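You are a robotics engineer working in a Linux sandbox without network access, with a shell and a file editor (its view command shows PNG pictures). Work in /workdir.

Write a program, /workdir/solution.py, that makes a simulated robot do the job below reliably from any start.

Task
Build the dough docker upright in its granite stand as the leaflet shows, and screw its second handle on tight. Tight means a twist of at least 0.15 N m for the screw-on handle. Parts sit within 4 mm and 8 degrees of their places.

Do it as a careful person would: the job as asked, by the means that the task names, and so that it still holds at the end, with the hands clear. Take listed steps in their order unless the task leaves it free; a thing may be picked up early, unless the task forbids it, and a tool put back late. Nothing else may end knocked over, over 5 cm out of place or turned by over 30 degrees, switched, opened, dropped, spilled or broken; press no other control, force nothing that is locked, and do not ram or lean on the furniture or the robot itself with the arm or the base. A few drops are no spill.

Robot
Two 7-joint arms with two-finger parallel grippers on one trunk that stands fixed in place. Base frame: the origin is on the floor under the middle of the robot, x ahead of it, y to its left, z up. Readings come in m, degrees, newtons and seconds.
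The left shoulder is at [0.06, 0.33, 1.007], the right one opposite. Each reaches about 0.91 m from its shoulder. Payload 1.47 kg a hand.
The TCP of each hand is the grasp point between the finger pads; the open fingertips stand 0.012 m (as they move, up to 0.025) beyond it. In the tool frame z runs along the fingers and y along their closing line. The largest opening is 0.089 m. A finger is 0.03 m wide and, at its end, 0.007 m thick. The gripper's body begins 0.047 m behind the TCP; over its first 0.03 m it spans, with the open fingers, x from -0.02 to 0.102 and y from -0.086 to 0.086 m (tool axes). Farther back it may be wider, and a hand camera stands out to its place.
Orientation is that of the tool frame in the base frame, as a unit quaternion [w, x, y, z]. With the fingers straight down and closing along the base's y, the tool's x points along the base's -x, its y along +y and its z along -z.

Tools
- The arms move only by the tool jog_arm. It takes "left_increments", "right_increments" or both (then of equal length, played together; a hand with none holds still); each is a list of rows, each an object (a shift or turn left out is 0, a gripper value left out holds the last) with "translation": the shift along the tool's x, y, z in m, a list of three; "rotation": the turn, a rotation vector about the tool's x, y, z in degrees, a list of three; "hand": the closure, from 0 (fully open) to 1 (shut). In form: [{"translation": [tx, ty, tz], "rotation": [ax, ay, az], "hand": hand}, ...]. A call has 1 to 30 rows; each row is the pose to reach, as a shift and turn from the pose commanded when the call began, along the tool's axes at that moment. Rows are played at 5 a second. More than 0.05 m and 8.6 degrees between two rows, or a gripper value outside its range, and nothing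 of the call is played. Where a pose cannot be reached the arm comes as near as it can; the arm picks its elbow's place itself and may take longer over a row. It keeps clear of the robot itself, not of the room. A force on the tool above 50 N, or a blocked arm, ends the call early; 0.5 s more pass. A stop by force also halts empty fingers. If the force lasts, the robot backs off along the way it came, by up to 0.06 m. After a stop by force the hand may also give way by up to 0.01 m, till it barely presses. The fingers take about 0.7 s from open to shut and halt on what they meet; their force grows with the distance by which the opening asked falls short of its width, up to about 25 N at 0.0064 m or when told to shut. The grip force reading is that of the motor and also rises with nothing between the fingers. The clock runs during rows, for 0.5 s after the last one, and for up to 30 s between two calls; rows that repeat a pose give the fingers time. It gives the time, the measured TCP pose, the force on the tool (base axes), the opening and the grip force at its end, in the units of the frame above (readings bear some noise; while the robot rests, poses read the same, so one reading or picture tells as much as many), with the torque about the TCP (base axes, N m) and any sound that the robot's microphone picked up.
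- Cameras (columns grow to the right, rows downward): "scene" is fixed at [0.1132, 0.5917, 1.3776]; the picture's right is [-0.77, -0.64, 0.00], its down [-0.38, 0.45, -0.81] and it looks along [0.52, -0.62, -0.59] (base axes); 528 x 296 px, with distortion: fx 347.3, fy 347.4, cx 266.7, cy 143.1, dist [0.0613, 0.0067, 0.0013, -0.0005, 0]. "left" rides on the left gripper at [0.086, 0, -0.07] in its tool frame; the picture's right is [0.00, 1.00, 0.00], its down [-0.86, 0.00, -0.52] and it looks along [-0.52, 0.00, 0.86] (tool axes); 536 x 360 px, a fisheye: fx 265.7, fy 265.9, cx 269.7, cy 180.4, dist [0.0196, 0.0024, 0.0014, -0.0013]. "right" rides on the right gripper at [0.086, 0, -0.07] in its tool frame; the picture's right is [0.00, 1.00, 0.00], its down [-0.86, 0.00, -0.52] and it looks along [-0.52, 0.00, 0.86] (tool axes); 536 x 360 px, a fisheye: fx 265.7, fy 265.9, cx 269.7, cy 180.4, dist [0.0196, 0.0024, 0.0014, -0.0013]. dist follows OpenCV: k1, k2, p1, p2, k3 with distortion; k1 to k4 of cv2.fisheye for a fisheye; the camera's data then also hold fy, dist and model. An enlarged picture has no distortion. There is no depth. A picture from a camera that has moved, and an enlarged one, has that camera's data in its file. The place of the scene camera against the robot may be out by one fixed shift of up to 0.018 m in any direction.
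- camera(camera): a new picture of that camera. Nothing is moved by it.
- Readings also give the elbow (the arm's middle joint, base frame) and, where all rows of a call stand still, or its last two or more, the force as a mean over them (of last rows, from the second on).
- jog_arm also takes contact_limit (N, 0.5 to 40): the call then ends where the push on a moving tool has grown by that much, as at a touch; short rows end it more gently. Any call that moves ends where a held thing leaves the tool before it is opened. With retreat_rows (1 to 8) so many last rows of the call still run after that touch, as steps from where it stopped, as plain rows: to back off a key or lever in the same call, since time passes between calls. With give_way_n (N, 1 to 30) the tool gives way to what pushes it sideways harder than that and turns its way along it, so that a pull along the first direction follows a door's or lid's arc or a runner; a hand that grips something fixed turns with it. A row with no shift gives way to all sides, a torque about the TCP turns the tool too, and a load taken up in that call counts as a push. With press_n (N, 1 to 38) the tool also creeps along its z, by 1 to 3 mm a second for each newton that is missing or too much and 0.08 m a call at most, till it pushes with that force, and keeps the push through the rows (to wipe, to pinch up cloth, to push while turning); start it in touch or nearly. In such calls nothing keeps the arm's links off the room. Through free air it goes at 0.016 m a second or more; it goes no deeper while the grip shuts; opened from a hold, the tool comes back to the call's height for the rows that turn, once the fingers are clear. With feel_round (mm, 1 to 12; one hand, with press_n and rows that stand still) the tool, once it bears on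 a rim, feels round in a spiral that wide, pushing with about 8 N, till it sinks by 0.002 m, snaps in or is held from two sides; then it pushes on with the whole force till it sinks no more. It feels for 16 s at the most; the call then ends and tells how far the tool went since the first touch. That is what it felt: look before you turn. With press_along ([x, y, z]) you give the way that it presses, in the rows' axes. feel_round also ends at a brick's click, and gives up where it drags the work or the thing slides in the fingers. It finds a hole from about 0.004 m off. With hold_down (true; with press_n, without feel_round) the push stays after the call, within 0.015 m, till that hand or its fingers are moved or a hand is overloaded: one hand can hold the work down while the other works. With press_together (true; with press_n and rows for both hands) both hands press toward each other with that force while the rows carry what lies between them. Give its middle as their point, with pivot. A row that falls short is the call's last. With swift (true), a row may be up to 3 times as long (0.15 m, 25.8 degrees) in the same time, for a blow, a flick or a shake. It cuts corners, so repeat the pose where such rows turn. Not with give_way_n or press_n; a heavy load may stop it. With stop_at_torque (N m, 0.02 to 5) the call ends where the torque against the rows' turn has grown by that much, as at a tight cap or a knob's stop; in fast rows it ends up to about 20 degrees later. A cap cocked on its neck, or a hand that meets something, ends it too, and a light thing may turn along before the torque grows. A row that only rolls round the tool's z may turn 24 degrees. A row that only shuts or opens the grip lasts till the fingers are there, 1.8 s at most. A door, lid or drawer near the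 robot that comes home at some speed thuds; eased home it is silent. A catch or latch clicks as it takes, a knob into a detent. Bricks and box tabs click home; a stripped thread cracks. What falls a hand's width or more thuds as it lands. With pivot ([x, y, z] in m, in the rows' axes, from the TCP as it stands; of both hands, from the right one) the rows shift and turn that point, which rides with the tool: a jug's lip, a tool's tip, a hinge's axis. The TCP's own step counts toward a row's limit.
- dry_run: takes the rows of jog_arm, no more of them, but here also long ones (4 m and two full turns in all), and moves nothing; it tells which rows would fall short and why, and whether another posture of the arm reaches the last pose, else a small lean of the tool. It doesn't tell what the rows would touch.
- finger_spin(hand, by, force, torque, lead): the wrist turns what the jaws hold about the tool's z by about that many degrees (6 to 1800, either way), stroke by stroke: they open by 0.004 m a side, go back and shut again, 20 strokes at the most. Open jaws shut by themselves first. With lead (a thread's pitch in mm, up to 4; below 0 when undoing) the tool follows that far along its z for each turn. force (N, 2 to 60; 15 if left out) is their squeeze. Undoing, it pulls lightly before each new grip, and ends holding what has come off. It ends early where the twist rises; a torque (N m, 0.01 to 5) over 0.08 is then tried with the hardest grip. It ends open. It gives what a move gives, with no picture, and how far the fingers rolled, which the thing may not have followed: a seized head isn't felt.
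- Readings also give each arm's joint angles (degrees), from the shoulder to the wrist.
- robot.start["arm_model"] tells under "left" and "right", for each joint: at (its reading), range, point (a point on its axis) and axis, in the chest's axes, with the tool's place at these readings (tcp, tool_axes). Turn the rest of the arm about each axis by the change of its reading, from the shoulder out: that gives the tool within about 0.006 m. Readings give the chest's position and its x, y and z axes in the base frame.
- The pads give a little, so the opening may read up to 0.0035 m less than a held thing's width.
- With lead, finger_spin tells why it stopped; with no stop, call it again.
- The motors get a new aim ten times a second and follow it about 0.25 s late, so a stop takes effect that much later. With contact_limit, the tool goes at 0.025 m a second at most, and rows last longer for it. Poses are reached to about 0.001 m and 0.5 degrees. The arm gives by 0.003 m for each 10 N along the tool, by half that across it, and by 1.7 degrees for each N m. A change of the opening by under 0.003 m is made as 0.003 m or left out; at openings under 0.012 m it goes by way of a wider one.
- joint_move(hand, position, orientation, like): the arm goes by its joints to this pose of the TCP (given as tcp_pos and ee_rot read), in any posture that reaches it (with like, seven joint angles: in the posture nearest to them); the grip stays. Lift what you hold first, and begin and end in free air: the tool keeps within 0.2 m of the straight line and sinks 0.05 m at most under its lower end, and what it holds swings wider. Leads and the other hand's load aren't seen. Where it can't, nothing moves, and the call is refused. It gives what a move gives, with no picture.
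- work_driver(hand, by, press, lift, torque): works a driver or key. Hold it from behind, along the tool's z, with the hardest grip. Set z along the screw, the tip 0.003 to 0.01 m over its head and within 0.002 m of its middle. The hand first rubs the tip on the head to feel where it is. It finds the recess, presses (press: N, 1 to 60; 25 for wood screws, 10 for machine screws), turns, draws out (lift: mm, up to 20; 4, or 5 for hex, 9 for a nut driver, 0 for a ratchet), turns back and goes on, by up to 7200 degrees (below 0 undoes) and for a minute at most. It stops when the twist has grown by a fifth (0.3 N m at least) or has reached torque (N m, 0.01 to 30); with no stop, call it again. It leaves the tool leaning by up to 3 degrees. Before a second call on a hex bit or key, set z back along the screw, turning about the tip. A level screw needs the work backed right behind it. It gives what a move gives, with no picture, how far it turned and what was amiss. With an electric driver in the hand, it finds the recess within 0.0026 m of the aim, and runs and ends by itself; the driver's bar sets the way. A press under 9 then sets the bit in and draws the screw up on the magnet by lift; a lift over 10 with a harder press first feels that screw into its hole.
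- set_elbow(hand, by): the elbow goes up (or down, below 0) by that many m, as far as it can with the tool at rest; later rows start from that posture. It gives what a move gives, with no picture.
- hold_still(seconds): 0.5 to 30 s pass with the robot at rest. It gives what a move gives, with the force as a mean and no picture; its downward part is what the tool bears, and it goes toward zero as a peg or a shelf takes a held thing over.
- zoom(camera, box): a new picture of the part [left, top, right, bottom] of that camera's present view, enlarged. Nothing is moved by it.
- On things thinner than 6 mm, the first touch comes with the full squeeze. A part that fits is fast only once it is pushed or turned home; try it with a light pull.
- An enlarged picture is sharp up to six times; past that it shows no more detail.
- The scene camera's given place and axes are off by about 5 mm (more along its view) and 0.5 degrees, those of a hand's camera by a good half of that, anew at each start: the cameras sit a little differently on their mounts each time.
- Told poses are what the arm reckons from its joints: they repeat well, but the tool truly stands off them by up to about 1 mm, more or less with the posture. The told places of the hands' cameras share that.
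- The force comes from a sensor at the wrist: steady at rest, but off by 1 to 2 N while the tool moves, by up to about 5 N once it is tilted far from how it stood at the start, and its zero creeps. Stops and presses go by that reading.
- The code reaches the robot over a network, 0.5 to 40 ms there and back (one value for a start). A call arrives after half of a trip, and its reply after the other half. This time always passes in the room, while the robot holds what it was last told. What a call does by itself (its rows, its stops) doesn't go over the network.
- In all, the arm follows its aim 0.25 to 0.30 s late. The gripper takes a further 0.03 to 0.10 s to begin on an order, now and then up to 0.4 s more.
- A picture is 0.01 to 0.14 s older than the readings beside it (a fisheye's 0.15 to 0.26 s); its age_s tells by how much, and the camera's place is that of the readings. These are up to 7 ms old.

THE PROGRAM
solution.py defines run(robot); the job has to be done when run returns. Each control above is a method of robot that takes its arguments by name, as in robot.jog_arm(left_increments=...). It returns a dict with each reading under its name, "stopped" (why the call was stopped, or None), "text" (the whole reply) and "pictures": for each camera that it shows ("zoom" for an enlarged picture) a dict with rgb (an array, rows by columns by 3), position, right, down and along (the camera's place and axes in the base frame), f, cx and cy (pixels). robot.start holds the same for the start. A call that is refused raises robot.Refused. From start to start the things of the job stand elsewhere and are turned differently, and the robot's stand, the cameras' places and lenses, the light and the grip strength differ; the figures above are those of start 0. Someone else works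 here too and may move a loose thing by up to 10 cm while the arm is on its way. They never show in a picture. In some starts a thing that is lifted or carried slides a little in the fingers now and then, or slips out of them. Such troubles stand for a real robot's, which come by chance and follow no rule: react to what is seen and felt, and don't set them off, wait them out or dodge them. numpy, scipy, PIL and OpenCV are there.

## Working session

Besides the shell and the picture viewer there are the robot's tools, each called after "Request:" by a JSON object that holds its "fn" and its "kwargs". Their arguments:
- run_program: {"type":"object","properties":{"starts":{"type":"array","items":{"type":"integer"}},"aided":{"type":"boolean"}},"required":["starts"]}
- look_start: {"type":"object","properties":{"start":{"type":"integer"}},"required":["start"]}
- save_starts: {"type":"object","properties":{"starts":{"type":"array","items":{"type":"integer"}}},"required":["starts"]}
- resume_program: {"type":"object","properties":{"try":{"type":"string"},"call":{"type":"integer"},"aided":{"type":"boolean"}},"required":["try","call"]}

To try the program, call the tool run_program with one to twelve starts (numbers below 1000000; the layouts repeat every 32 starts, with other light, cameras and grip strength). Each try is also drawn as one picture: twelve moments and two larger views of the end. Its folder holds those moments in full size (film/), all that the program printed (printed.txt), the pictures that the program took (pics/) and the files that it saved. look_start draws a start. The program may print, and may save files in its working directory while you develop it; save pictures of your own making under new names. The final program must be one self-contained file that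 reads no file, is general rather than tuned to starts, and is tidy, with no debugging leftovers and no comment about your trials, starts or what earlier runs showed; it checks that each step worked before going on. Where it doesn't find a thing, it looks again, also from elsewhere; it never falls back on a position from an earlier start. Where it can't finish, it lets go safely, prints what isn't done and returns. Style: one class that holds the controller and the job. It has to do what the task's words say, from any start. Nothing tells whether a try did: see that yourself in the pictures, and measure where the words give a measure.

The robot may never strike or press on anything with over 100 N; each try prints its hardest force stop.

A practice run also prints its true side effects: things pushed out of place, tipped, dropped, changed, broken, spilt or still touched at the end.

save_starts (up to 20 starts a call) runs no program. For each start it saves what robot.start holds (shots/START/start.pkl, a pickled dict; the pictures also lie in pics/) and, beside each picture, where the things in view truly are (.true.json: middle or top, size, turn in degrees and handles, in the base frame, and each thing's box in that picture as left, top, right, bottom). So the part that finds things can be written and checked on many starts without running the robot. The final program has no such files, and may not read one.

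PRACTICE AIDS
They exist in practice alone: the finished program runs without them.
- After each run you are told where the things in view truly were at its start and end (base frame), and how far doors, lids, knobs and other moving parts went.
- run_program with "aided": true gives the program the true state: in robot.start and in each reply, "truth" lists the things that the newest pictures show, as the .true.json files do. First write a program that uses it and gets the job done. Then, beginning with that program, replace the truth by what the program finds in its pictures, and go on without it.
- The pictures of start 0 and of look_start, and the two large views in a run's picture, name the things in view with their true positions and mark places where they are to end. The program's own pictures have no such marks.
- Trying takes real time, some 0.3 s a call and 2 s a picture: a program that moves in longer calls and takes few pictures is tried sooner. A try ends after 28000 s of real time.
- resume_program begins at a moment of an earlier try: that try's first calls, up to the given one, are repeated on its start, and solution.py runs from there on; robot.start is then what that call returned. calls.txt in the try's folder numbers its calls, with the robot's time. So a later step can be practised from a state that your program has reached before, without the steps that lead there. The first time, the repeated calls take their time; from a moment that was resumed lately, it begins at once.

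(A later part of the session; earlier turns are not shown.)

```bash
cd /workdir; sed -n 1,300p src/f_job.py
```

```text
# ------------------------------------------------------------------------------------------------ the job
SIDES = {"left": 1, "right": -1}
ORDER = [AXLE, *STACK, HANDLE]
PATIENCE = 30
SEARCHES = 4
DETOURS = 6
NUDGES = np.array([(0, 0), (1.5, 0), (-1.5, 0), (0.8, 1.3), (-0.8, -1.3), (-0.8, 1.3), (0.8, -1.3)]) * MM
SNUG = 0.1
FIRM = 0.18
TIGHT = 0.5
BEARING_TURN = 40


class DockerBuilder:
    """The robot's controller and the job. One hand works at a time while the other waits out of the way.

    A step that goes wrong raises RuntimeError; the part's move is then begun anew from what the cameras show."""

    def __init__(self, robot):
        self.robot, self.state = robot, dict(robot.start)
        chest = frame(robot.start["chest position"])
        chest[:3, :3] = np.array(robot.start["chest axes"]).T
        self.arms = {hand: arm_of(robot.start["arm_model"][hand], chest) for hand in SIDES}
        self.mounts = dict.fromkeys(SIDES, CAMERA)
        self.hand = "right"
        self.aim = self.tool()
        self.room, self.stand, self.loose = [Record(shape=TABLE, pose=rise(TABLE_TOP))], None, []
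        self.built, self.held, self.offered, self.losses, self.outdated = [], None, None, [], True
        self.borne, self.tight, self.setbacks, self.misses = 0, False, 0, 0
        self.chance = np.random.default_rng(0)

    # ---- the robot's controls
    def call(self, control, **arguments):
        try:
            reply = getattr(self.robot, control)(**arguments)
        except self.robot.Refused as refusal:
            raise RuntimeError(f"{control} was refused: {refusal}") from refusal
        self.state.update(reply)
        return reply

    def reading(self, name):
        return np.array(self.state[f"{self.hand}_{name}"])

    def tool(self):
        pose = frame(self.reading("tcp_pos"))
        pose[:3, :3] = Rotation.from_quat(np.roll(self.reading("ee_rot"), -1)).as_matrix()
        return pose

    def rest(self):
        """Waits till the arm is still, and returns the upward force on the tool."""
        self.call("hold_still", seconds=0.5)
        return self.reading("mean force")[2]

    def arrived(self, stop, aim):
        """Notes where a move has left the commanded pose, and checks that the held part is still there."""
        self.aim = self.tool() if stop else aim
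        if self.held and self.reading("grip_width") < self.held.grips.width - 0.007:
            self.losses.append(self.carrying())
            self.held = None
            raise RuntimeError("it left the fingers")

    def jog(self, *poses, step=0.03, turn=7.5, **options):
        """Goes through the poses in straight lines, and returns why it was stopped, if it was."""
        path = [row for a, b in zip((self.aim, *poses), poses) for row in line(a, b, step, turn)]
        for first in range(0, len(path), 30):
            rows = [relative(self.aim, pose) for pose in path[first:first + 30]]
            rows = [{"translation": row[:3, 3].tolist(), "rotation": turn_of(row).tolist()} for row in rows]
            stop = self.call("jog_arm", **{f"{self.hand}_increments": rows}, **options)["stopped"]
            self.arrived(stop or "press_n" in options, path[first + len(rows) - 1])
            if stop:
                return stop
        return None

    def go(self, *poses):
        """A straight move through free air."""
        if self.jog(*poses) or length(self.reading("tcp_pos") - poses[-1][:3, 3]) > 0.006:
            self.aim = self.tool()
            raise RuntimeError("the arm was held up")

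    def feel(self, pose, force):
        """Goes toward a pose till something pushes back, and returns how far short it ended."""
        self.jog(pose, step=0.004, contact_limit=force)
        return length(self.reading("tcp_pos") - pose[:3, 3])

    def fingers(self, opening):
        if abs(self.reading("grip_width") - opening) > 0.002:
            self.call("jog_arm", **{f"{self.hand}_increments": [{"hand": 1 - opening / FULL_OPENING}]})

    def grip(self, grips):
        self.fingers(max(grips.width - 0.013, 0))
        if abs(self.reading("grip_width") - grips.width) > 0.004:
            self.fingers(grips.opening)
            raise RuntimeError("the fingers didn't close on it")

    def way_to(self, joints, barred=()):
        return route(self.arms[self.hand], self.reading("joint angles"), joints, self.riding(), self.things(), barred)

    def swing(self, pose, joints):
        """One move by the joints; tells whether the robot took it on."""
        orientation = np.roll(Rotation.from_matrix(pose[:3, :3]).as_quat(), 1)
        try:
            stop = self.call("joint_move", hand=self.hand, position=pose[:3, 3].tolist(),
                             orientation=orientation.tolist(), like=joints.tolist())["stopped"]
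        except RuntimeError:
            return False
        self.arrived(stop, pose)
        if stop:
            raise RuntimeError("the arm was held up")
        return True

    def travel(self, pose, joints=None):
        """Goes to a pose round the things that are known, and by another way where the robot refuses one."""
        arm, barred = self.arms[self.hand], []
        joints = inverse(arm, pose[None])[0][0] if joints is None else joints
        while len(barred) < DETOURS and (way := self.way_to(joints, barred)) is not None:
            for aim, posture in zip([*forward(arm, way)[0][:-1], pose], way):
                if not self.swing(aim, posture):
                    barred.append((self.reading("joint angles"), posture))
                    break
            else:
                return
        raise RuntimeError("no free way for the arm")

    def park(self):
        pose = downward(PARKED * [1, SIDES[self.hand], 1], 0, 15)
        if length(self.reading("tcp_pos") - pose[:3, 3]) > 0.01:
            self.travel(pose)

    def use(self, hand):
        """Parks the working hand and takes up the given one."""
        if hand != self.hand:
            self.park()
            self.hand = hand
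            self.aim = self.tool()

    # ---- what is where
    def things(self, but=None):
        if not self.stand:
            return self.room
        things = *self.room, self.stand, *self.loose, *on_stand(self.stand, self.built)
        return [thing for thing in things if thing is not but]

    def riding(self):
        """The hand and what it holds, as balls in the tool frame."""
        balls = hand_balls(self.reading("grip_width"))
        return np.vstack([balls, carried(self.held.pose, self.held.shape.balls)]) if self.held else balls

    def view(self, picture):
        tool = self.tool()
        hand = carried(tool, hand_balls(self.reading("grip_width")))
        return masked(view_of(picture, tool @ self.mounts[self.hand]), hand)

    def look_about(self):
        """All that the working hand's camera shows."""
        self.rest()
        return self.view(self.call("camera", camera=self.hand)["pictures"][self.hand])

    def look(self, *things):
        """An enlarged picture of the things from the working hand, as a list of one view."""
        self.rest()
        lens = view_of(self.robot.start["pictures"][self.hand], self.tool() @ self.mounts[self.hand])
        pixels = project(lens, np.vstack([apply(thing.pose, thing.shape.balls[:, :3]) for thing in things]))
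        size = np.array(lens.clear.shape[::-1])
        low, high = np.clip([pixels.min(0) - 25, pixels.max(0) + 25], 0, size)
        half = np.clip((high - low).max(), 100, size.min()) / 2
        centre = np.clip((low + high) / 2, half, size - half)
        box = np.r_[centre - half, centre + half].astype(int).tolist()
        return [self.view(self.call("zoom", camera=self.hand, box=box)["pictures"]["zoom"])]

    def calibrate(self):
        """Finds how the working hand's camera sits on its mount, from where it sees the open fingers."""
        self.fingers(FULL_OPENING)
        self.rest()
        views = [view_of(self.call("zoom", camera=self.hand, box=[left, 215, left + 80, 320])["pictures"]["zoom"],
                         CAMERA) for left in (120, 340)]
        seen = best_fit(views, FINGERS, [np.eye(4)], grid(*[np.arange(-10, 11) * MM] * 3), MM, FINGERS.slack)
        if seen.support < CLEARLY_SEEN:
            raise RuntimeError(f"the {self.hand} camera doesn't show the fingers")
        self.mounts[self.hand] = relative(seen.pose, CAMERA)

    def overview(self):
        """Views of the working hand's half of the table, from other places after each setback."""
        side, views = SIDES[self.hand], []
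        for x, y, yaw, tilt in ((0.52, 0.36, 0, 15), (0.68, 0.31, 0, 35), (0.6, 0.1, -25, 25)):
            wander = self.chance.uniform(-0.03, 0.03, 3) * [1, 1, 0] * (self.setbacks > 0)
            self.travel(downward(wander + (x, y * side, 1.05), yaw * side, tilt))
            views.append(self.look_about())
        return views

    def survey(self):
        """Finds the furnishings, the stand and the parts that are still loose."""
        views = []
        for hand in sorted(SIDES, key=lambda hand: hand != self.hand):
            self.use(hand)
            self.fingers(FULL_OPENING)
            views += self.overview()
        self.room, self.stand, self.loose = scene_in(views, self.built, ORDER[len(self.built):])
        self.outdated = False

    def go_near(self, part, unrest):
        """Brings a camera near a part, if it can; the more unrest, the likelier from an unusual side."""
        options = []
        for hand, arm in self.arms.items():
            tools, costs, joints = plan_look(arm, part, self.things(but=part))
            costs = self.dither(costs, unrest)
            options.append((costs.min(), hand, tools[costs.argmin()], joints[costs.argmin()]))
        for cost, hand, pose, joints in sorted(options, key=lambda option: option[0]):
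            if np.isfinite(cost):
                self.use(hand)
                self.fingers(FULL_OPENING)
                if self.way_to(joints) is not None:
                    self.travel(pose, joints)
                    return True
        return False

    def search(self, shape):
        """Yields what may be a fallen part, as seen from four sides of where one was lost, the stand and the boards."""
        losses = [part for part in self.losses[::-1] if part.shape is shape]
        for site in [*losses, self.stand, *[thing for thing in self.room if thing.shape is BOARD]]:
            for side in heading(site.pose[:3, 0]) + np.arange(0, 360, 90):
                spot = frame((*site.pose[:2, 3], TABLE_TOP), (0, 0, side)) @ frame((0.08, 0, 0.03), (0, 55, 0))
                if self.go_near(Record(shape=WHEEL, pose=spot), self.setbacks):
                    views = [masked(self.look_about(), bulk(on_stand(self.stand, self.built)))]
                    yield from find(views, shape, spot[:2, 3] - 0.15, spot[:2, 3] + 0.15, 2, self.things(), fallen=True)

    # ---- planning
    def dither(self, costs, unrest):
        """Costs with some chance added, so that a move that failed isn't tried over and over."""
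        return costs + self.chance.uniform(0, min(0.4 * unrest, 2), len(costs))

    def seat_height(self):
        """How high over the stand's foot the next part belongs."""
        return SOCKET_FLOOR + (FLANGE_TOP + RING_HEIGHT * (len(self.built) - 1) if self.built else 0)

    def goals(self, shape):
        """Where a part may go next: its place on the docker, else a free spot from which to take it anew."""
        spins = np.array([spin(turn) for turn in range(0, 360, {AXLE.name: 90, WHEEL.name: 30}.get(shape.name, 15))])
        if shape is AXLE:
            ends, mouth = [SOCKET_FLOOR], STAND_HEIGHT
        elif shape is HANDLE:
            ends, mouth = [AXLE_TIP], AXLE_TIP
        else:
            ends = [max(AXLE_TIP - depth, self.seat_height() + 0.003) for depth in (0.06, 0.045, 0.035, 0.025)]
            mouth = AXLE_TIP
        poses = np.concatenate([self.stand.pose @ rise(end) @ spins for end in ends])
        falls = poses[:, 2, 3] - poses[:, 2, 3].min()
        yield Record(final=True, poses=poses, costs=20 * falls, over=TABLE_TOP + mouth + HOVER)
        spots, costs = free_spots(self.things(), self.stand)
        for stance in stances(shape):
            poses = np.array([frame(spot, (0, 0, turn)) @ stance for spot in spots for turn in range(0, 360, 30)])
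            yield Record(final=False, poses=poses, costs=np.repeat(costs, 12), over=BOARD_TOP + 0.05)

    def plan_pick(self, part, grips):
        """The hand and the grip of a kind that bring a part nearest to its place, or None."""
        things, picks = self.things(but=part), []
        for hand, arm in self.arms.items():
            costs, joints = efforts(arm, picking(part, grips, things))
            costs = self.dither(costs + grips.costs, self.setbacks) + 0.3 * (hand != self.hand)
            picks += [(costs[i], hand, i, joints[0, i]) for i in np.flatnonzero(np.isfinite(costs))]
        for goal in self.goals(part.shape):
            best, tried = Record(cost=np.inf), set()
            for cost, hand, i, joints in sorted(picks, key=lambda pick: pick[0]):
                if cost < best.cost and (hand, grips.families[i]) not in tried:
                    tried.add((hand, grips.families[i]))
                    held = Record(shape=part.shape, grips=grips, pose=np.linalg.inv(grips.holds[i]), tries=0)
                    cost += plan_placing(self.arms[hand], held, goal, things).cost
                    if cost < best.cost:
                        best = Record(cost=cost, hand=hand, grip=grips.poses[i], joints=joints, held=held)
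            if np.isfinite(best.cost):
                return best
        return None

    def plan_delivery(self):
        """Plans to bring the held part to the docker or to a free spot, which comes first once that has failed."""
        afresh = self.outdated or self.held.tries >= len(NUDGES)
        for goal in sorted(self.goals(self.held.shape), key=lambda goal: goal.final and afresh):
            goal.costs = self.dither(goal.costs, self.held.tries)
            plan = plan_placing(self.arms[self.hand], self.held, goal, self.things())
            if np.isfinite(plan.cost):
                return plan
        raise RuntimeError("there is nowhere to put it")

    # ---- fetching a part
    def see(self, part, poses, reach):
        """Looks for a loose part within a reach of one of the poses, notes where it is, and tells if it is there."""
        views = self.look(part)
        step = max(0.0015, reach / 8)
        seen = best_fit(views, part.shape, poses, around(reach, step), step, part.shape.slack, tries=6)
        seen = settled(views, seen, [*self.room, self.stand])
        if seen.support > CLEARLY_SEEN:
            part.pose = seen.pose
        return seen.support > CLEARLY_SEEN

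    def is_there(self, part):
        """Tells whether a close look shows a part; only then does it count as a loose one."""
        others = [other for other in self.loose if other is not part]
        self.loose = [part, *others]
        there = self.go_near(part, self.setbacks) and self.see(part, guesses(part), 0.016)
        self.loose = self.loose if there else others
        return there
```

```bash
cd /workdir; sed -n 300,600p src/f_job.py; cat src/z_dev.py
```

```text
        return there

    def candidates(self, shape):
        """Yields the known parts of a shape that are still there, or else the first that a search finds."""
        for part in np.roll([part for part in self.loose if part.shape is shape], -(self.setbacks // 2)):
            if self.is_there(part):
                yield part
            elif not self.setbacks:
                raise RuntimeError("it isn't where it was seen")
        if not any(part.shape is shape for part in self.loose):
            yield from islice(filter(self.is_there, self.search(shape)), 1)

    def choose(self, shape):
        """The first loose part of a shape that a hand can take, and the plan for that."""
        part = None
        for part in self.candidates(shape):
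            for grips in GRIPS[shape.name]:
                plan = self.plan_pick(part, grips)
                if plan:
                    return part, plan
        if not part:
            self.misses += 1
            raise RuntimeError("it is nowhere to be seen")
        self.drag(part)
        raise RuntimeError("no hand could take it where it lay")

    def drag(self, part):
        """Presses the shut fingertips on a part and draws it to a better place, if there is one."""
        plans = {hand: plan_drag(arm, part, self.things(but=part)) for hand, arm in self.arms.items()}
        hand, plan = min(plans.items(), key=lambda option: option[1].cost)
        if np.isfinite(plan.cost):
            self.use(hand)
            self.fingers(0)
            self.travel(backed(plan.start), plan.joints)
            self.go(shifted(plan.start, 0.01 * UP))
            self.feel(shifted(plan.start, -plan.depth * UP), 3)
            end = shifted(self.aim, plan.end[:3, 3] - plan.start[:3, 3])
            self.jog(end, step=0.003, press_n=7, press_along=(-UP @ self.aim[:3, :3]).tolist())
            self.jog(lifted(self.aim))

    def fetch(self, shape):
        if self.outdated:
            self.survey()
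        part, plan = self.choose(shape)
        self.use(plan.hand)
        self.fingers(FULL_OPENING)
        self.travel(backed(part.pose @ plan.grip), plan.joints)
        earlier = part.pose
        if not self.see(part, guesses(part) if shape in STACK else [earlier], 0.008):
            raise RuntimeError("it has gone from its place")
        grasp = (part.pose if shape in STACK else rolled_like(part.pose, earlier)) @ plan.grip
        self.fingers(plan.held.grips.opening)
        self.go(backed(grasp, APPROACH / 2))
        if self.feel(grasp, 5) > 0.003:
            raise RuntimeError("the fingers met something on the way to it")
        self.grip(plan.held.grips)
        self.held, self.loose = plan.held, [other for other in self.loose if other is not part]
        self.held.pose[:3, 3] += relative(self.tool(), grasp)[:3, 3] * [1, 0, 1]
        self.go(lifted(self.aim))

    # ---- delivering it
    def carrying(self):
        return Record(shape=self.held.shape, pose=self.tool() @ self.held.pose)

    def sight(self, *marks):
        """Measures how the part sits in the fingers and, by the first mark that shows, where the docker stands."""
        views = self.look(self.carrying(), *marks[:1])
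        part = in_fingers(views, self.carrying(), self.tool())
        self.held.pose = rolled_like(relative(self.tool(), part.pose), self.held.pose)
        for mark in marks:
            seen = level_fit(views, mark, 0.01)
            if min(seen.support, part.support) > CLEARLY_SEEN:
                yaw = heading((seen if mark is self.stand else self.stand).pose[:3, 0])
                self.stand.pose = frame((*seen.pose[:2, 3], TABLE_TOP), (0, 0, yaw))
                return
        if marks:
            self.outdated = self.held.tries > 1
            raise RuntimeError("it can't be lined up with its place")

    def hover(self, place, height):
        """Brings the held part over a place, and returns the tool's pose with the part down there."""
        down = place @ np.linalg.inv(self.held.pose)
        self.go(shifted(down, UP * height))
        return down

    def release(self):
        opening, self.held = self.held.grips.opening, None
        self.fingers(opening)
        self.go(backed(self.aim))

    def deliver(self):
        """Brings the held part to the docker, or else puts it down to be taken anew."""
        shape, plan = self.held.shape, self.plan_delivery()
        nudge = NUDGES[self.held.tries % len(NUDGES)]
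        self.held.tries += 1
        self.offered = None
        self.travel(plan.lookout, plan.joints)
        if not plan.final:
            self.sight()
            self.feel(shifted(self.hover(plan.place, plan.descent), -0.003 * UP), 2.5)
            self.loose.insert(0, self.carrying())
            self.release()
            return
        place = relative(self.stand.pose, plan.place)
        topmost = [self.stand, *on_stand(self.stand, self.built)][::-1][:2]
        self.sight(*sorted(topmost, key=lambda mark: mark.shape is not WHEEL))
        ahead = level_ahead(self.aim)
        place = shifted(self.stand.pose @ place, nudge[0] * ahead + nudge[1] * np.cross(UP, ahead))
        if shape is HANDLE:
            self.screw_on(self.hover(place, plan.descent))
        else:
            self.offered = Record(shape=shape, pose=rise(self.seat_height()))
            self.slide_on(self.hover(place, plan.descent))

    def slide_on(self, down):
        """Lowers the axle into its socket or a ring onto the axle, and lets go once it is well in.

        The square socket takes the axle only when their sides agree, so after a miss that is turned either way."""
        mouth, spare, force = (AXLE_TIP, 0, 4) if self.built else (STAND_HEIGHT, 0.004, 9)
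        self.feel(shifted(down, -spare * UP), force)
        if self.carrying().pose[2, 3] > TABLE_TOP + mouth - 0.008:
            if not self.built:
                self.held.pose = self.held.pose @ spin(6 * self.held.tries * (-1) ** self.held.tries)
            raise RuntimeError("it didn't go in")
        self.release()

    def confirm(self):
        """Checks that the part last offered to the docker sits in its place, looking from elsewhere if need be."""
        part = Record(shape=self.offered.shape, pose=self.stand.pose @ self.offered.pose)
        for again in range(4):
            if again and not self.go_near(part, again - 1):
                break
            if level_fit(self.look(part), part, 0.004).support > SURELY_SEEN:
                self.built.append(self.offered)
                self.offered = None
                return
        self.offered = None
        raise RuntimeError("it isn't in its place")

    # ---- the screw-on handle
    def screwed(self, pose, degrees):
        """A pose turned clockwise about the docker's axis, and sunk as the thread would sink it."""
        axis = self.stand.pose[:3, 3]
        return frame(axis - UP * THREAD_PITCH * degrees / 360, (0, 0, -degrees)) @ shifted(pose, -axis)

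    def stroke(self, home, end, **options):
        """Turns the hand about the docker's axis to so many degrees past a pose; tells whether it got there."""
        start = self.turned(home, self.aim)
        turns = np.linspace(start, end, int(abs(end - start) / 7.5) + 2)[1:]
        return not self.jog(*[self.screwed(home, turn) for turn in turns], turn=8.5, **options)

    @staticmethod
    def turned(home, pose):
        return -turn_of(pose @ np.linalg.inv(home))[2]

    def twist(self):
        """The torque on the hand about the docker's axis."""
        lever = self.reading("tcp_pos") - self.stand.pose[:3, 3]
        return self.reading("torque")[2] + np.cross(lever, self.reading("wrist_force"))[2]

    def start_thread(self, down):
        """Sets the handle on the stud and turns it under pressure; a light pull tells whether the thread took.

        The force reading depends on the arm's posture, so the free handle is weighed in that of the pull."""
        above = self.aim
        self.stroke(above, STROKE)
        weight = self.rest()
        self.stroke(above, 0)
        if self.feel(shifted(down, -0.009 * UP), 3) < 0.003:
            raise RuntimeError("it missed the stud")
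        home = self.aim
        self.stroke(home, STROKE, press_n=5, press_along=(-UP @ home[:3, :3]).tolist())
        # A press leaves the commanded pose some way under the tool, so the rise is measured.
        for _ in range(6):
            self.jog(shifted(self.aim, 0.003 * UP))
            self.aim = self.tool()
            if self.aim[2, 3] > home[2, 3] + 0.002:
                break
        if self.rest() > weight - 2:
            raise RuntimeError("the thread didn't take")
        self.jog(self.screwed(home, STROKE))
        return home

    def turn_down(self, home, twist):
        """Turns the open hand back, then the handle on: fast while it runs free, in small steps once it bears.

        It is tight at a hard stop, or when it has borne a firm twist for as far as the stack can give.
        The twist is measured against that on the open hand at both ends of the stroke; the last one is returned."""
        self.fingers(0.05)
        idle, steps = [self.twist()], 4 * (twist > SNUG)
        self.stroke(home, self.turned(home, self.aim) - STROKE)
        idle.insert(0, self.twist())
        self.fingers(0)
        if self.reading("grip_width") < 0.02:
            raise RuntimeError("it has come off the axle")
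        for _ in range(STROKE):
            if steps or twist > SNUG:
                self.stroke(home, self.turned(home, self.aim) + 2)
                steps = max(steps - 1, 0)
            else:
                self.borne, steps = 0, 0 if self.stroke(home, STROKE, stop_at_torque=SNUG + 0.02) else 6
            twist = self.twist() - np.interp(self.turned(home, self.aim), (0, STROKE), idle)
            self.borne += 2 * (twist > FIRM)
            self.tight = twist > TIGHT or self.borne > BEARING_TURN
            if self.tight or self.turned(home, self.aim) > STROKE - 1:
                break
        return twist

    def screw_on(self, down):
        """Starts the handle and screws it down stroke by stroke. It is let go only once the thread holds it."""
        home = self.start_thread(down)
        grip, self.held, twist = self.held.pose, None, 0
        for strokes in range(1, 2 * FULL_TURNS * 360 // STROKE):
            home = shifted(home, -UP * THREAD_PITCH * STROKE / 360)
            twist = self.turn_down(home, twist)
            if self.tight:
                break
        roll = heading(relative(self.stand.pose, self.tool() @ grip)[:3, 0])
        self.offered = Record(shape=HANDLE, pose=rise(self.seat_height()) @ spin(roll))
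        self.tight = self.tight and strokes * STROKE > (FULL_TURNS - 2) * 360
        self.fingers(0.05)
        self.go(backed(self.aim))

    # ---- the whole
    def recover(self):
        """Gets the hand clear after a setback."""
        self.outdated = self.outdated or not self.held
        headroom = np.clip(PARKED[2] - self.aim[2, 3], 0, LIFT)
        self.jog(shifted(self.aim, headroom * UP) if self.held else backed(self.aim))

    def persist(self, task, step):
        """Repeats a step till it tells that the task is done, and gets clear after each setback."""
        self.setbacks, self.misses, stuck = 0, 0, False
        for _ in range(PATIENCE):
            try:
                if stuck:
                    stuck = False
                    self.recover()
                if step():
                    return
            except RuntimeError as setback:
                print(f"{task}: {setback}")
                self.setbacks, stuck = self.setbacks + 1, True
            if self.misses == SEARCHES:
                break
        raise RuntimeError(f"gave up on the {task}")

    def get_ready(self):
        for hand in SIDES:
            self.hand = hand
            self.aim = self.tool()
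            self.go(shifted(self.aim, UP * max(1.1 - self.aim[2, 3], 0)))
            self.park()
            self.go(shifted(self.aim, [0.03 * (self.setbacks % 4), 0, 0]))
            self.calibrate()
        return True

    def advance(self):
        """Takes the next step with the part that is due, and tells whether that is now on the docker."""
        count = len(self.built)
        if self.held:
            self.deliver()
        elif self.offered:
            self.confirm()
        else:
            self.fetch(ORDER[count])
        return len(self.built) > count

    def withdraw(self):
        """Puts down what is still held, and parks the hand."""
        self.outdated = True
        if self.held and self.setbacks < 3:
            self.deliver()
        elif self.held:
            self.feel(shifted(self.aim, UP * (TABLE_TOP - self.aim[2, 3])), 3)
            self.release()
        self.park()
        return True

    def build(self):
        try:
            self.persist("cameras", self.get_ready)
            for shape in ORDER:
                self.persist(shape.name, self.advance)
        except RuntimeError as failure:
            missing = ", ".join(shape.name for shape in ORDER[len(self.built):])
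            print(f"Not done ({failure}). Still to go on: {missing}.")
        if not self.tight:
            print("Not done: the screw-on handle isn't screwed down tight.")
        with suppress(RuntimeError):
            self.persist("withdrawal", self.withdraw)


def run(robot):
    DockerBuilder(robot).build()


# ================================================================ development hooks
import pickle, time, os, builtins, traceback
_log = open("log.txt", "w")
def log(*a): builtins.print(*a, file=_log, flush=True)
def print(*a):
    log("PRINT", *a)
    if "Not done" in a[0]: builtins.print(_N[0], *a)
np.set_printoptions(suppress=True, linewidth=250, precision=4)
_B = DockerBuilder; _ME = []; _N = [0]; _LOOKS = []
_call = _B.call
def _logged_call(self, control, **k):
    _ME[:] = [self]; _N[0] += 1
    try: r = _call(self, control, **k)
    except RuntimeError as e: log(_N[0], control, "REFUSED", e); raise
    h = self.hand; s = self.state
    open("clock.txt", "a").write(f"{_N[0]} {time.time():.1f} {s['time']}\n")
    opts = {a: (np.round(b, 2).tolist() if not isinstance(b, str) else b) for a, b in k.items() if "incre" not in a and a not in ("position", "orientation", "hand", "seconds", "camera")}
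    rows = k.get(h + "_increments")
    if rows: opts["n"] = len(rows); opts.update({"hand": round(rows[0]["hand"], 2)} if "hand" in rows[0] else {})
    if control in ("zoom", "camera"): log(_N[0], control, h, opts)
    else: log(_N[0], control, h[0], opts, "t", s["time"], s[h + "_tcp_pos"], "q", np.round(s[h + "_joint angles"]).astype(int).tolist(), "w", s[h + "_grip_width"], "F", s.get(h + "_mean force") if control == "hold_still" else s[h + "_wrist_force"], "Tz", s[h + "_torque"][2], ("STOP " + r["stopped"]) if r["stopped"] else "", *[l for l in r["text"].split("\n") if "sound" in l or "heard" in l or "felt" in l or "short" in l])
    return r
_B.call = _logged_call
_view_of = view_of; _masked = masked
def view_of(picture, pose):
    v = _view_of(picture, pose); v.number = _N[0]; v.hiding = ()
    return v
def masked(view, balls):
    v = _masked(view, balls); v.hiding = balls
    return v
def _truth(name, c):
    tr = _ME[0].state.get("truth") or []
    tr = [t for t in (tr["things"] if isinstance(tr, dict) else tr) if name.split()[-1] in t["name"]]
    if not tr: return ""
    t = min(tr, key=lambda t: length(c - t["centre"]))
    return f"ERR {np.round((c - t['centre']) * 1000, 1)} T{t['tilt']} Y{t['yaw']}"
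def _tell(tag, t):
    so = np.array(t.shape.solids); c = apply(t.pose, np.array([0, 0, (so[:, 0].min() + so[:, 1].max()) / 2]))
    log("   ", tag, t.shape.name, c, "sup %.2f tilt %.1f hd %.1f" % (t.support, angle(t.pose[:3, 2], UP), heading(t.pose[:3, 0])), _truth(t.shape.name, c))
_DEPTH = [0]
def _wrap_fit(name):
    inner = globals()[name]
    def outer(views, *a, **k):
        _DEPTH[0] += 1; t0 = time.process_time()
        try: r = inner(views, *a, **k)
        finally: _DEPTH[0] -= 1
        if not _DEPTH[0]:
            found = [*r[0][1:], r[1], *r[2]] if name == "scene_in" else r if name == "find" else [r]
            for t in found: _tell(name, t)
            if time.process_time() - t0 > 3: log("    cpu", name, round(time.process_time() - t0, 1))
            _LOOKS.append(dict(kind=name, views=[dict(number=v.number, hiding=v.hiding, pose=v.pose) for v in views], tool=_ME[0].tool(), found=[(t.shape.name, t.pose, t.support) for t in found], args=[(x.shape.name, x.pose) if isinstance(x, Record) and hasattr(x, "pose") else x.name if isinstance(x, Record) else None if name == "scene_in" else x for x in a[:2]], truth=_ME[0].state.get("truth")))
            pickle.dump(_LOOKS, open("looks.pkl", "wb"))
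        return r
    globals()[name] = outer
for _name in ("best_fit", "settled", "in_fingers", "level_fit", "scene_in", "find"): _wrap_fit(_name)
def _wrap_method(name, show):
    inner = getattr(_B, name)
    def outer(self, *a, **k):
        t0 = time.process_time(); r = inner(self, *a, **k)
        log("  >", name, show(self, r, *a), "cpu %.1f" % (time.process_time() - t0)); return r
    setattr(_B, name, outer)
_wrap_method("plan_pick", lambda s, r, p, g: r and f"{p.shape.name} w {g.width} {r.hand} cost {r.cost:.2f} tilt {angle(r.grip[:3, 2], -UP):.0f} at {r.grip[:3, 3]}")
_wrap_method("plan_delivery", lambda s, r: f"final {r.final} cost {r.cost:.2f} place {r.place[:3, 3]} q {r.joints.round()}")
_wrap_method("calibrate", lambda s, r: f"{relative(CAMERA, s.mounts[s.hand])[:3, 3] * 1000} {turn_of(relative(CAMERA, s.mounts[s.hand]))}")
_wrap_method("persist", lambda s, r, *a: f"======== built {len(s.built)} setbacks {s.setbacks} {a[0]}")
_wrap_method("turn_down", lambda s, r, *a: f"twist {r:.2f} borne {s.borne} tight {s.tight}")
_run = run
def run(robot):
    try: _run(robot)
    except Exception: builtins.print(traceback.format_exc()[-1500:]); log(traceback.format_exc())
```

```bash
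cd /workdir; cat src/a_geometry.py src/b_shapes.py
```

```text
"""Builds the dough docker in its granite stand and screws the second handle on.

The hand cameras find each part by laying a model's edges on the pictures. Every move of a part is planned
as a whole, from grasp to release, against the arm's reach and the things around it, and is checked afterwards.
Lengths are in metres, angles in degrees, and poses are 4 x 4 matrices in the base frame."""
from contextlib import suppress
from itertools import islice
from types import SimpleNamespace as Record

import cv2
import numpy as np
from scipy.sparse.csgraph import dijkstra
from scipy.spatial.transform import Rotation

MM = 0.001
UP = np.array([0.0, 0.0, 1.0])


# ------------------------------------------------------------------------------------------------ geometry
def length(vectors):
    return np.sqrt(np.sum(np.square(vectors), axis=-1))


def unit(vectors):
    return vectors / (length(vectors)[..., None] + 1e-12)


def angle(a, b):
    return np.degrees(np.arccos(np.clip(np.sum(unit(a) * unit(b), axis=-1), -1, 1)))


def heading(direction):
    return np.degrees(np.arctan2(direction[1], direction[0]))


def grid(*axes):
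    return np.stack(np.meshgrid(*axes, indexing="ij"), -1).reshape(-1, len(axes)).astype(float)


def frame(place=(0, 0, 0), turn=(0, 0, 0)):
    """A pose from a place and a rotation vector."""
    pose = np.eye(4)
    pose[:3, :3] = cv2.Rodrigues(np.radians(np.asarray(turn, float)))[0]
    pose[:3, 3] = place
    return pose


def turn_of(pose):
    return Rotation.from_matrix(pose[..., :3, :3]).as_rotvec(degrees=True)


def spin(degrees):
    return frame(turn=(0, 0, degrees))


def pitch(degrees):
    return frame(turn=(0, degrees, 0))


def rise(height):
    return frame((0, 0, height))


def shifted(pose, by):
    """A pose, or each of a stack of poses, shifted along the base's axes."""
    pose = pose.copy()
    pose[..., :3, 3] += by
    return pose


def relative(pose, other):
    """The other pose as seen from the first."""
    return np.linalg.inv(pose) @ other


def rolled_like(pose, other):
    """A pose turned about its own z axis to agree with another."""
    return pose @ spin(turn_of(relative(pose, other))[2])


def line(start, end, step, turn_step):
    """Poses from just after the start to the end, at most a step and a turn apart."""
    change = relative(start, end)
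    shift, turn = change[:3, 3], turn_of(change)
    count = int(max(length(shift) / step, length(turn) / turn_step)) + 1
    return [start @ frame(shift * share, turn * share) for share in np.arange(1, count + 1) / count]


def apply(pose, points):
    """Points carried by a pose, or by each of a stack of poses."""
    place = pose[..., None, :3, 3] if pose.ndim > 2 else pose[:3, 3]
    return points @ np.swapaxes(pose[..., :3, :3], -1, -2) + place


def downward(place, yaw, tilt):
    """A tool pose with the camera's side toward the yaw and the fingers tilted that way from straight down."""
    return frame(place, (0, 0, yaw)) @ frame(turn=(180, 0, 0)) @ pitch(tilt)


def polyline(corners, step):
    """Points along a line through the corners, and its direction at each: rows of six."""
    rows = []
    for a, b in zip(np.array(corners[:-1], float), np.array(corners[1:], float)):
        count = max(1, round(length(b - a) / step))
        rows += [np.r_[a + (b - a) * (i + 0.5) / count, unit(b - a)] for i in range(count)]
    return np.array(rows)


def circle(radius, z, count=24):
    a = np.arange(count) * 2 * np.pi / count
    return np.stack([radius * np.cos(a), radius * np.sin(a), 0 * a + z, -np.sin(a), np.cos(a), 0 * a], 1)


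def rectangle(half_x, half_y, z, count=32):
    corners = [(x * half_x, y * half_y, z) for x, y in ((1, 1), (-1, 1), (-1, -1), (1, -1), (1, 1))]
    return polyline(corners, 4 * (half_x + half_y) / count)


def moved(pose, rows):
    """Rows of point and direction, carried by a pose."""
    return np.c_[apply(pose, rows[:, :3]), rows[:, 3:] @ pose[:3, :3].T]


def distance_outside(solids, points):
    """The signed distance of points from a stack of prisms: discs, and blocks with sharp or rounded edges."""
    nearest = np.inf
    for bottom, top, half_x, half_y, corner in solids:
        rounding = corner * (corner < half_x)
        x, y = np.abs(points[..., 0]) - half_x + corner, np.abs(points[..., 1]) - half_y + corner
        side = np.hypot(np.maximum(x, 0), np.maximum(y, 0)) + np.minimum(np.maximum(x, y), 0) - corner + rounding
        end = np.maximum(bottom - points[..., 2], points[..., 2] - top) + rounding
        outside = np.hypot(np.maximum(side, 0), np.maximum(end, 0))
        nearest = np.minimum(nearest, outside + np.minimum(np.maximum(side, end), 0) - rounding)
    return nearest


def carried(poses, balls):
    """Balls (rows of middle and radius) carried by each of a stack of poses."""
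    middles = apply(poses, balls[:, :3])
    return np.concatenate([middles, np.broadcast_to(balls[:, 3:], middles.shape[:-1] + (1,))], -1)


def clearance(things, balls):
    """For each set of balls: the least gap to any of the things, less the berth that is kept from it."""
    least = np.full(balls.shape[:-2], np.inf)
    for thing in things:
        gaps = distance_outside(thing.shape.solids, apply(np.linalg.inv(thing.pose), balls[..., :3])) - balls[..., 3]
        least = np.minimum(least, gaps.min(-1) - thing.shape.berth)
    return least


# ------------------------------------------------------------------------------------------------ the things
TABLE_TOP = 0.74
BOARD_TOP = 0.748
RING_HEIGHT = 0.009
STAND_HEIGHT = 0.042
SOCKET_FLOOR = 0.008
FLANGE_TOP = 0.0745
AXLE_LENGTH = 0.2105
AXLE_TIP = SOCKET_FLOOR + AXLE_LENGTH
THREAD_PITCH = 0.00125
FULL_TURNS = 6
TUMBLING = (0.005, 0.005, 0.003, 10, 10, 10)
SLIDING = (0.01, 0.01, 0.001, 0.3, 0.3, 5)
LEVEL = (0.005, 0.005, 0.0001, 0.03, 0.03, 8)


def disc(bottom, top, radius):
    return bottom, top, radius, radius, radius


def block(bottom, top, half_x, half_y, corner=0.0):
    return bottom, top, half_x, half_y, corner


def curved_edges(bottom, top, half_x, half_y, corner):
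    """A prism's upright edges and, on a block with rounded corners, its level ones too.

    Rows: a point on the edge's core, its direction, the way out of the prism, and the radius."""
    core_x, core_y, rounded = half_x - corner, half_y - corner, 0 < corner < half_x
    low, high = bottom + corner * rounded, top - corner * rounded
    rows = []
    for x, y in grid((-1, 1), (-1, 1)):
        step = max(0.003, (high - low) / 60)
        lines = [([(x * core_x, y * core_y, low), (x * core_x, y * core_y, high)], (x, y, 0))]
        if rounded:
            z = high if y > 0 else low
            lines += [([(x * core_x, -core_y, z), (x * core_x, core_y, z)], (x, 0, y)),
                      ([(-core_x, x * core_y, z), (core_x, x * core_y, z)], (0, x, y))]
        rows += [np.r_[row, unit(np.array(out)), corner] for ends, out in lines for row in polyline(ends, step)]
    return np.array(rows)


def shape_of(name, solids, marks=(), rests=(), **traits):
    """A rigid thing: prisms stacked along its z axis, and the edges by which a camera finds it.

    Rests are the ways it may lie with its middle over the origin: the plain ones do to spot it at the search step,
    and those beyond the usual ones come only of a fall. Leans and rolls are the turns that are tried on a close look,
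    which is best taken at the angle of aspect to its axis; beyond the angle of blindness it can't be told. Slack is
    how far a fit may stray from its start, tint is the range of its redness, berth is the gap that the robot keeps
    from it, and parts may lie on its top."""
    shape = Record(name=name, solids=solids, middle=np.array([0, 0, (solids[0][0] + solids[0][1]) / 2]), plain=None,
                   usual=None, step=0.004, leans=(0, -18, 18), rolls=(0,), aspect=0, blindness=180, slack=TUMBLING,
                   tint=(-9, 9), berth=0.001, top=None, outlined=True)
    vars(shape).update(traits)
    rims, curves, balls = [], [np.zeros((0, 10))], []
    for solid in solids:
        bottom, top, half_x, half_y, corner = solid
        count, inset = int(np.clip(half_x / 0.0004, 12, 48)), 0.15 * MM
        ends = [circle(half_x - inset, z, count) if corner == half_x else
                rectangle(half_x - inset, half_y - inset, z, count) for z in (bottom + inset, top - inset)]
        rims += [] if 0 < corner < half_x else ends
        curves.append(curved_edges(*solid))
        radius = min(half_x, (top - bottom) / 2)
        heights = np.linspace(bottom + radius, top - radius, 1 + int((top - bottom) / 0.012))
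        balls += [(0, 0, z, radius) for z in heights]
        balls += list(np.vstack(ends)[::3, :4] * [1, 1, 1, 0])
    shape.edges = np.vstack([*marks, *(rims if shape.outlined else [])])
    shape.curves = np.vstack(curves if shape.outlined else curves[:1])
    shape.balls = np.array(balls)
    shape.rests = [rest @ frame(-shape.middle) for rest in rests]
    return shape


def postures(height, leans, headings, spins=(0,)):
    """Poses over the origin whose z axis leans by each of the leans toward each of the headings."""
    return [frame((0, 0, height), (0, 0, heading)) @ pitch(lean) @ spin(turn)
            for lean in leans for heading in headings for turn in spins]


def ring_shape(name, solids, marks, spins=(0,), **traits):
    rests = postures(0.0045, [0], [0], spins) + postures(0.005, [22], range(0, 360, 45), spins)
    steep = [rest for lean in (45, 80) for rest in
             postures(solids[0][2] * np.sin(np.radians(lean)) + 0.002, [lean], range(0, 360, 30), spins)]
    return shape_of(name, solids, marks, rests + steep, plain=len(spins), usual=len(rests), blindness=68, **traits)


def spiked_outline():
    tooth = polyline([(0.0209, -0.0024, 0.0085), (0.0279, -0.0011, 0.008), (0.0279, 0.0011, 0.008),
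                      (0.0209, 0.0024, 0.0085)], 0.003)
    web = circle(0.0209, 0.0087, 36)[1:3]
    return np.vstack([moved(spin(a), np.vstack([tooth, web])) for a in range(0, 360, 30)])


def rod_shape(name, solids, usual, fallen, **traits):
    usual = postures(0.014, [90], range(0, 360, 10)) + usual
    return shape_of(name, solids, rests=usual + fallen, usual=len(usual), plain=len(usual), rolls=(0, -30, 30),
                    aspect=90, tint=(0.09, 0.4), **traits)


WHEEL = ring_shape("spiked wheel", [disc(0.0025, 0.0065, 0.028), disc(0, RING_HEIGHT, 0.0209)],
                   [spiked_outline(), circle(0.0055, 0.0087)], (0, -10, 10), outlined=False, rolls=range(-15, 15, 3),
                   tint=(-9, 0.12))
SPACER = ring_shape("red spacer", [disc(0, RING_HEIGHT, 0.015)], [circle(0.0058, 0.0087)], tint=(0.2, 9), step=0.003)
COLLAR = ring_shape("steel collar", [disc(0, RING_HEIGHT, 0.01585)], [circle(0.0060, 0.0088)], tint=(-9, 0.12),
                    step=0.003)
HANDLE = rod_shape("screw-on handle", [block(0.012, 0.070, 0.013, 0.013, 0.003), disc(0, 0.012, 0.014)],
                   postures(0.041, [0], range(0, 90, 15)) + postures(0.029, [180], range(0, 90, 15)),
                   postures(0.036, [25, 50, 130, 155], range(0, 360, 20)), leans=range(-12, 13, 6), berth=0.002)
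AXLE = rod_shape("axle", [block(0, 0.068, 0.013, 0.013, 0.003), disc(0.068, FLANGE_TOP, 0.016),
                          disc(FLANGE_TOP, 0.201, 0.005), disc(0.201, AXLE_LENGTH, 0.0036)],
                 postures(0.034, [0], range(0, 90, 15)) + postures(0.032, [30, 45, 60], range(-135, -40, 10)),
                 postures(0.025, [60, 75, 105], range(0, 360, 10)), leans=range(-12, 13, 3), berth=0.003)
STAND = shape_of("granite stand", [block(0, STAND_HEIGHT, 0.06, 0.06)], [rectangle(0.0154, 0.0154, STAND_HEIGHT)],
                 postures(0.021, [0], range(0, 90, 6)), step=0.008, slack=LEVEL, berth=0.003,
                 top=TABLE_TOP + STAND_HEIGHT)
HOLDER = shape_of("wooden holder", [block(0, 0.028, 0.027, 0.027)], [rectangle(0.0145, 0.0145, 0.028)],
                  postures(0.014, [0], range(0, 90, 15)), slack=SLIDING, berth=0.003, top=BOARD_TOP + 0.028)
BOARD = shape_of("board", [block(-0.008, 0, 0.16, 0.13)], [rectangle(0.16, 0.13, 0, 80)],
                 postures(0.004, [0], [0]), step=0.008, slack=SLIDING, top=BOARD_TOP, outlined=False)
LEAFLET = shape_of("leaflet", [block(0, 0.3, 0.002, 0.21)],
                   [moved(frame((-0.002, -0.125, 0.046)) @ pitch(90), rectangle(0.034, 0.034, 0, 48)),
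                    moved(frame((-0.002, 0, 0.149)) @ pitch(90), rectangle(0.149, 0.21, 0, 48))],
                   postures(0.134, [30], range(-15, 16, 3)), step=0.008, slack=SLIDING, berth=0.004,
                   outlined=False)
WALL = shape_of("wall", [block(0, 2, 2, 0.5)], [polyline([(-0.2, 0.5, 0), (0.2, 0.5, 0)], 0.005)], berth=0.012,
                outlined=False)
TABLE = shape_of("table", [block(-0.1, 0, 2, 2)])
PILLAR = shape_of("part of the waiting arm", [disc(0, 0.6, 0.09)], berth=0.015)
FINGERS = shape_of("open fingers", [disc(-0.001, 0.001, 0.001)], outlined=False, slack=[0.003] * 3 + [0.3] * 3, marks=[
    polyline(np.array(line) * [MM, side * MM, MM], 0.7 * MM) for side in (-1, 1) for line in (
        [(-14.7, 44.4, -24), (-14.7, 44.4, 6)], [(-10, 44.4, 10.65), (11, 44.4, 10.65)],
        [(16.7, 50.8, -1.6), (16.7, 50.8, 8.4)], [(15.1, 47.4, 10.4), (15.1, 50.4, 10.4)],
        [(15.5, 52.7, -19.6), (15.5, 52.7, -7.6)])])

STACK = [WHEEL, SPACER] * 6 + [WHEEL, COLLAR]


def on_stand(stand, built):
    """The built parts, whose poses are given in the stand's frame, as things in the room."""
    return [Record(shape=part.shape, pose=stand.pose @ part.pose) for part in built]


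def beyond(things, points):
    """How far points lie outside the nearest of some blocks, seen from above; negative over one."""
    return np.min([distance_outside([block(-1, 1, *thing.shape.solids[0][2:4])],
                                    apply(np.linalg.inv(thing.pose), points)) for thing in things], axis=0)


def floor_under(things, points, inset=0.0):
    """The height of the table, or of what stands on it, under each of the points."""
    tops = [np.where(beyond([thing], points) < -inset, thing.shape.top, 0) for thing in things if thing.shape.top]
    return np.max([np.full(len(points), TABLE_TOP), *tops], axis=0)


def beyond_boards(things, points):
    return beyond([thing for thing in things if thing.shape is BOARD], points)


def ring_rest(ring, things, outward):
    """The pose in which a ring would rest a little further outward: level, or tipped over a board's edge."""
    middle, radius = apply(ring.pose, ring.shape.middle), ring.shape.solids[0][2]
    gaps = beyond_boards(things, middle + MM * np.vstack([np.zeros(3), np.eye(3)]))
    gap, out = gaps[0] + outward, unit(gaps[1:] - gaps[0])
    floor = floor_under(things, (middle + outward * out)[None])[0]
    lean = np.arctan((BOARD_TOP - TABLE_TOP) / (gap + 0.83 * radius)) if gap < radius and floor == TABLE_TOP else 0
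    height = floor + radius * np.sin(lean) + RING_HEIGHT / 2 * np.cos(lean)
    tipped = frame((*middle[:2], height), np.degrees(lean) * np.cross(UP, out))
    return tipped @ spin(heading(ring.pose[:3, 0])) @ frame(-ring.shape.middle)
```

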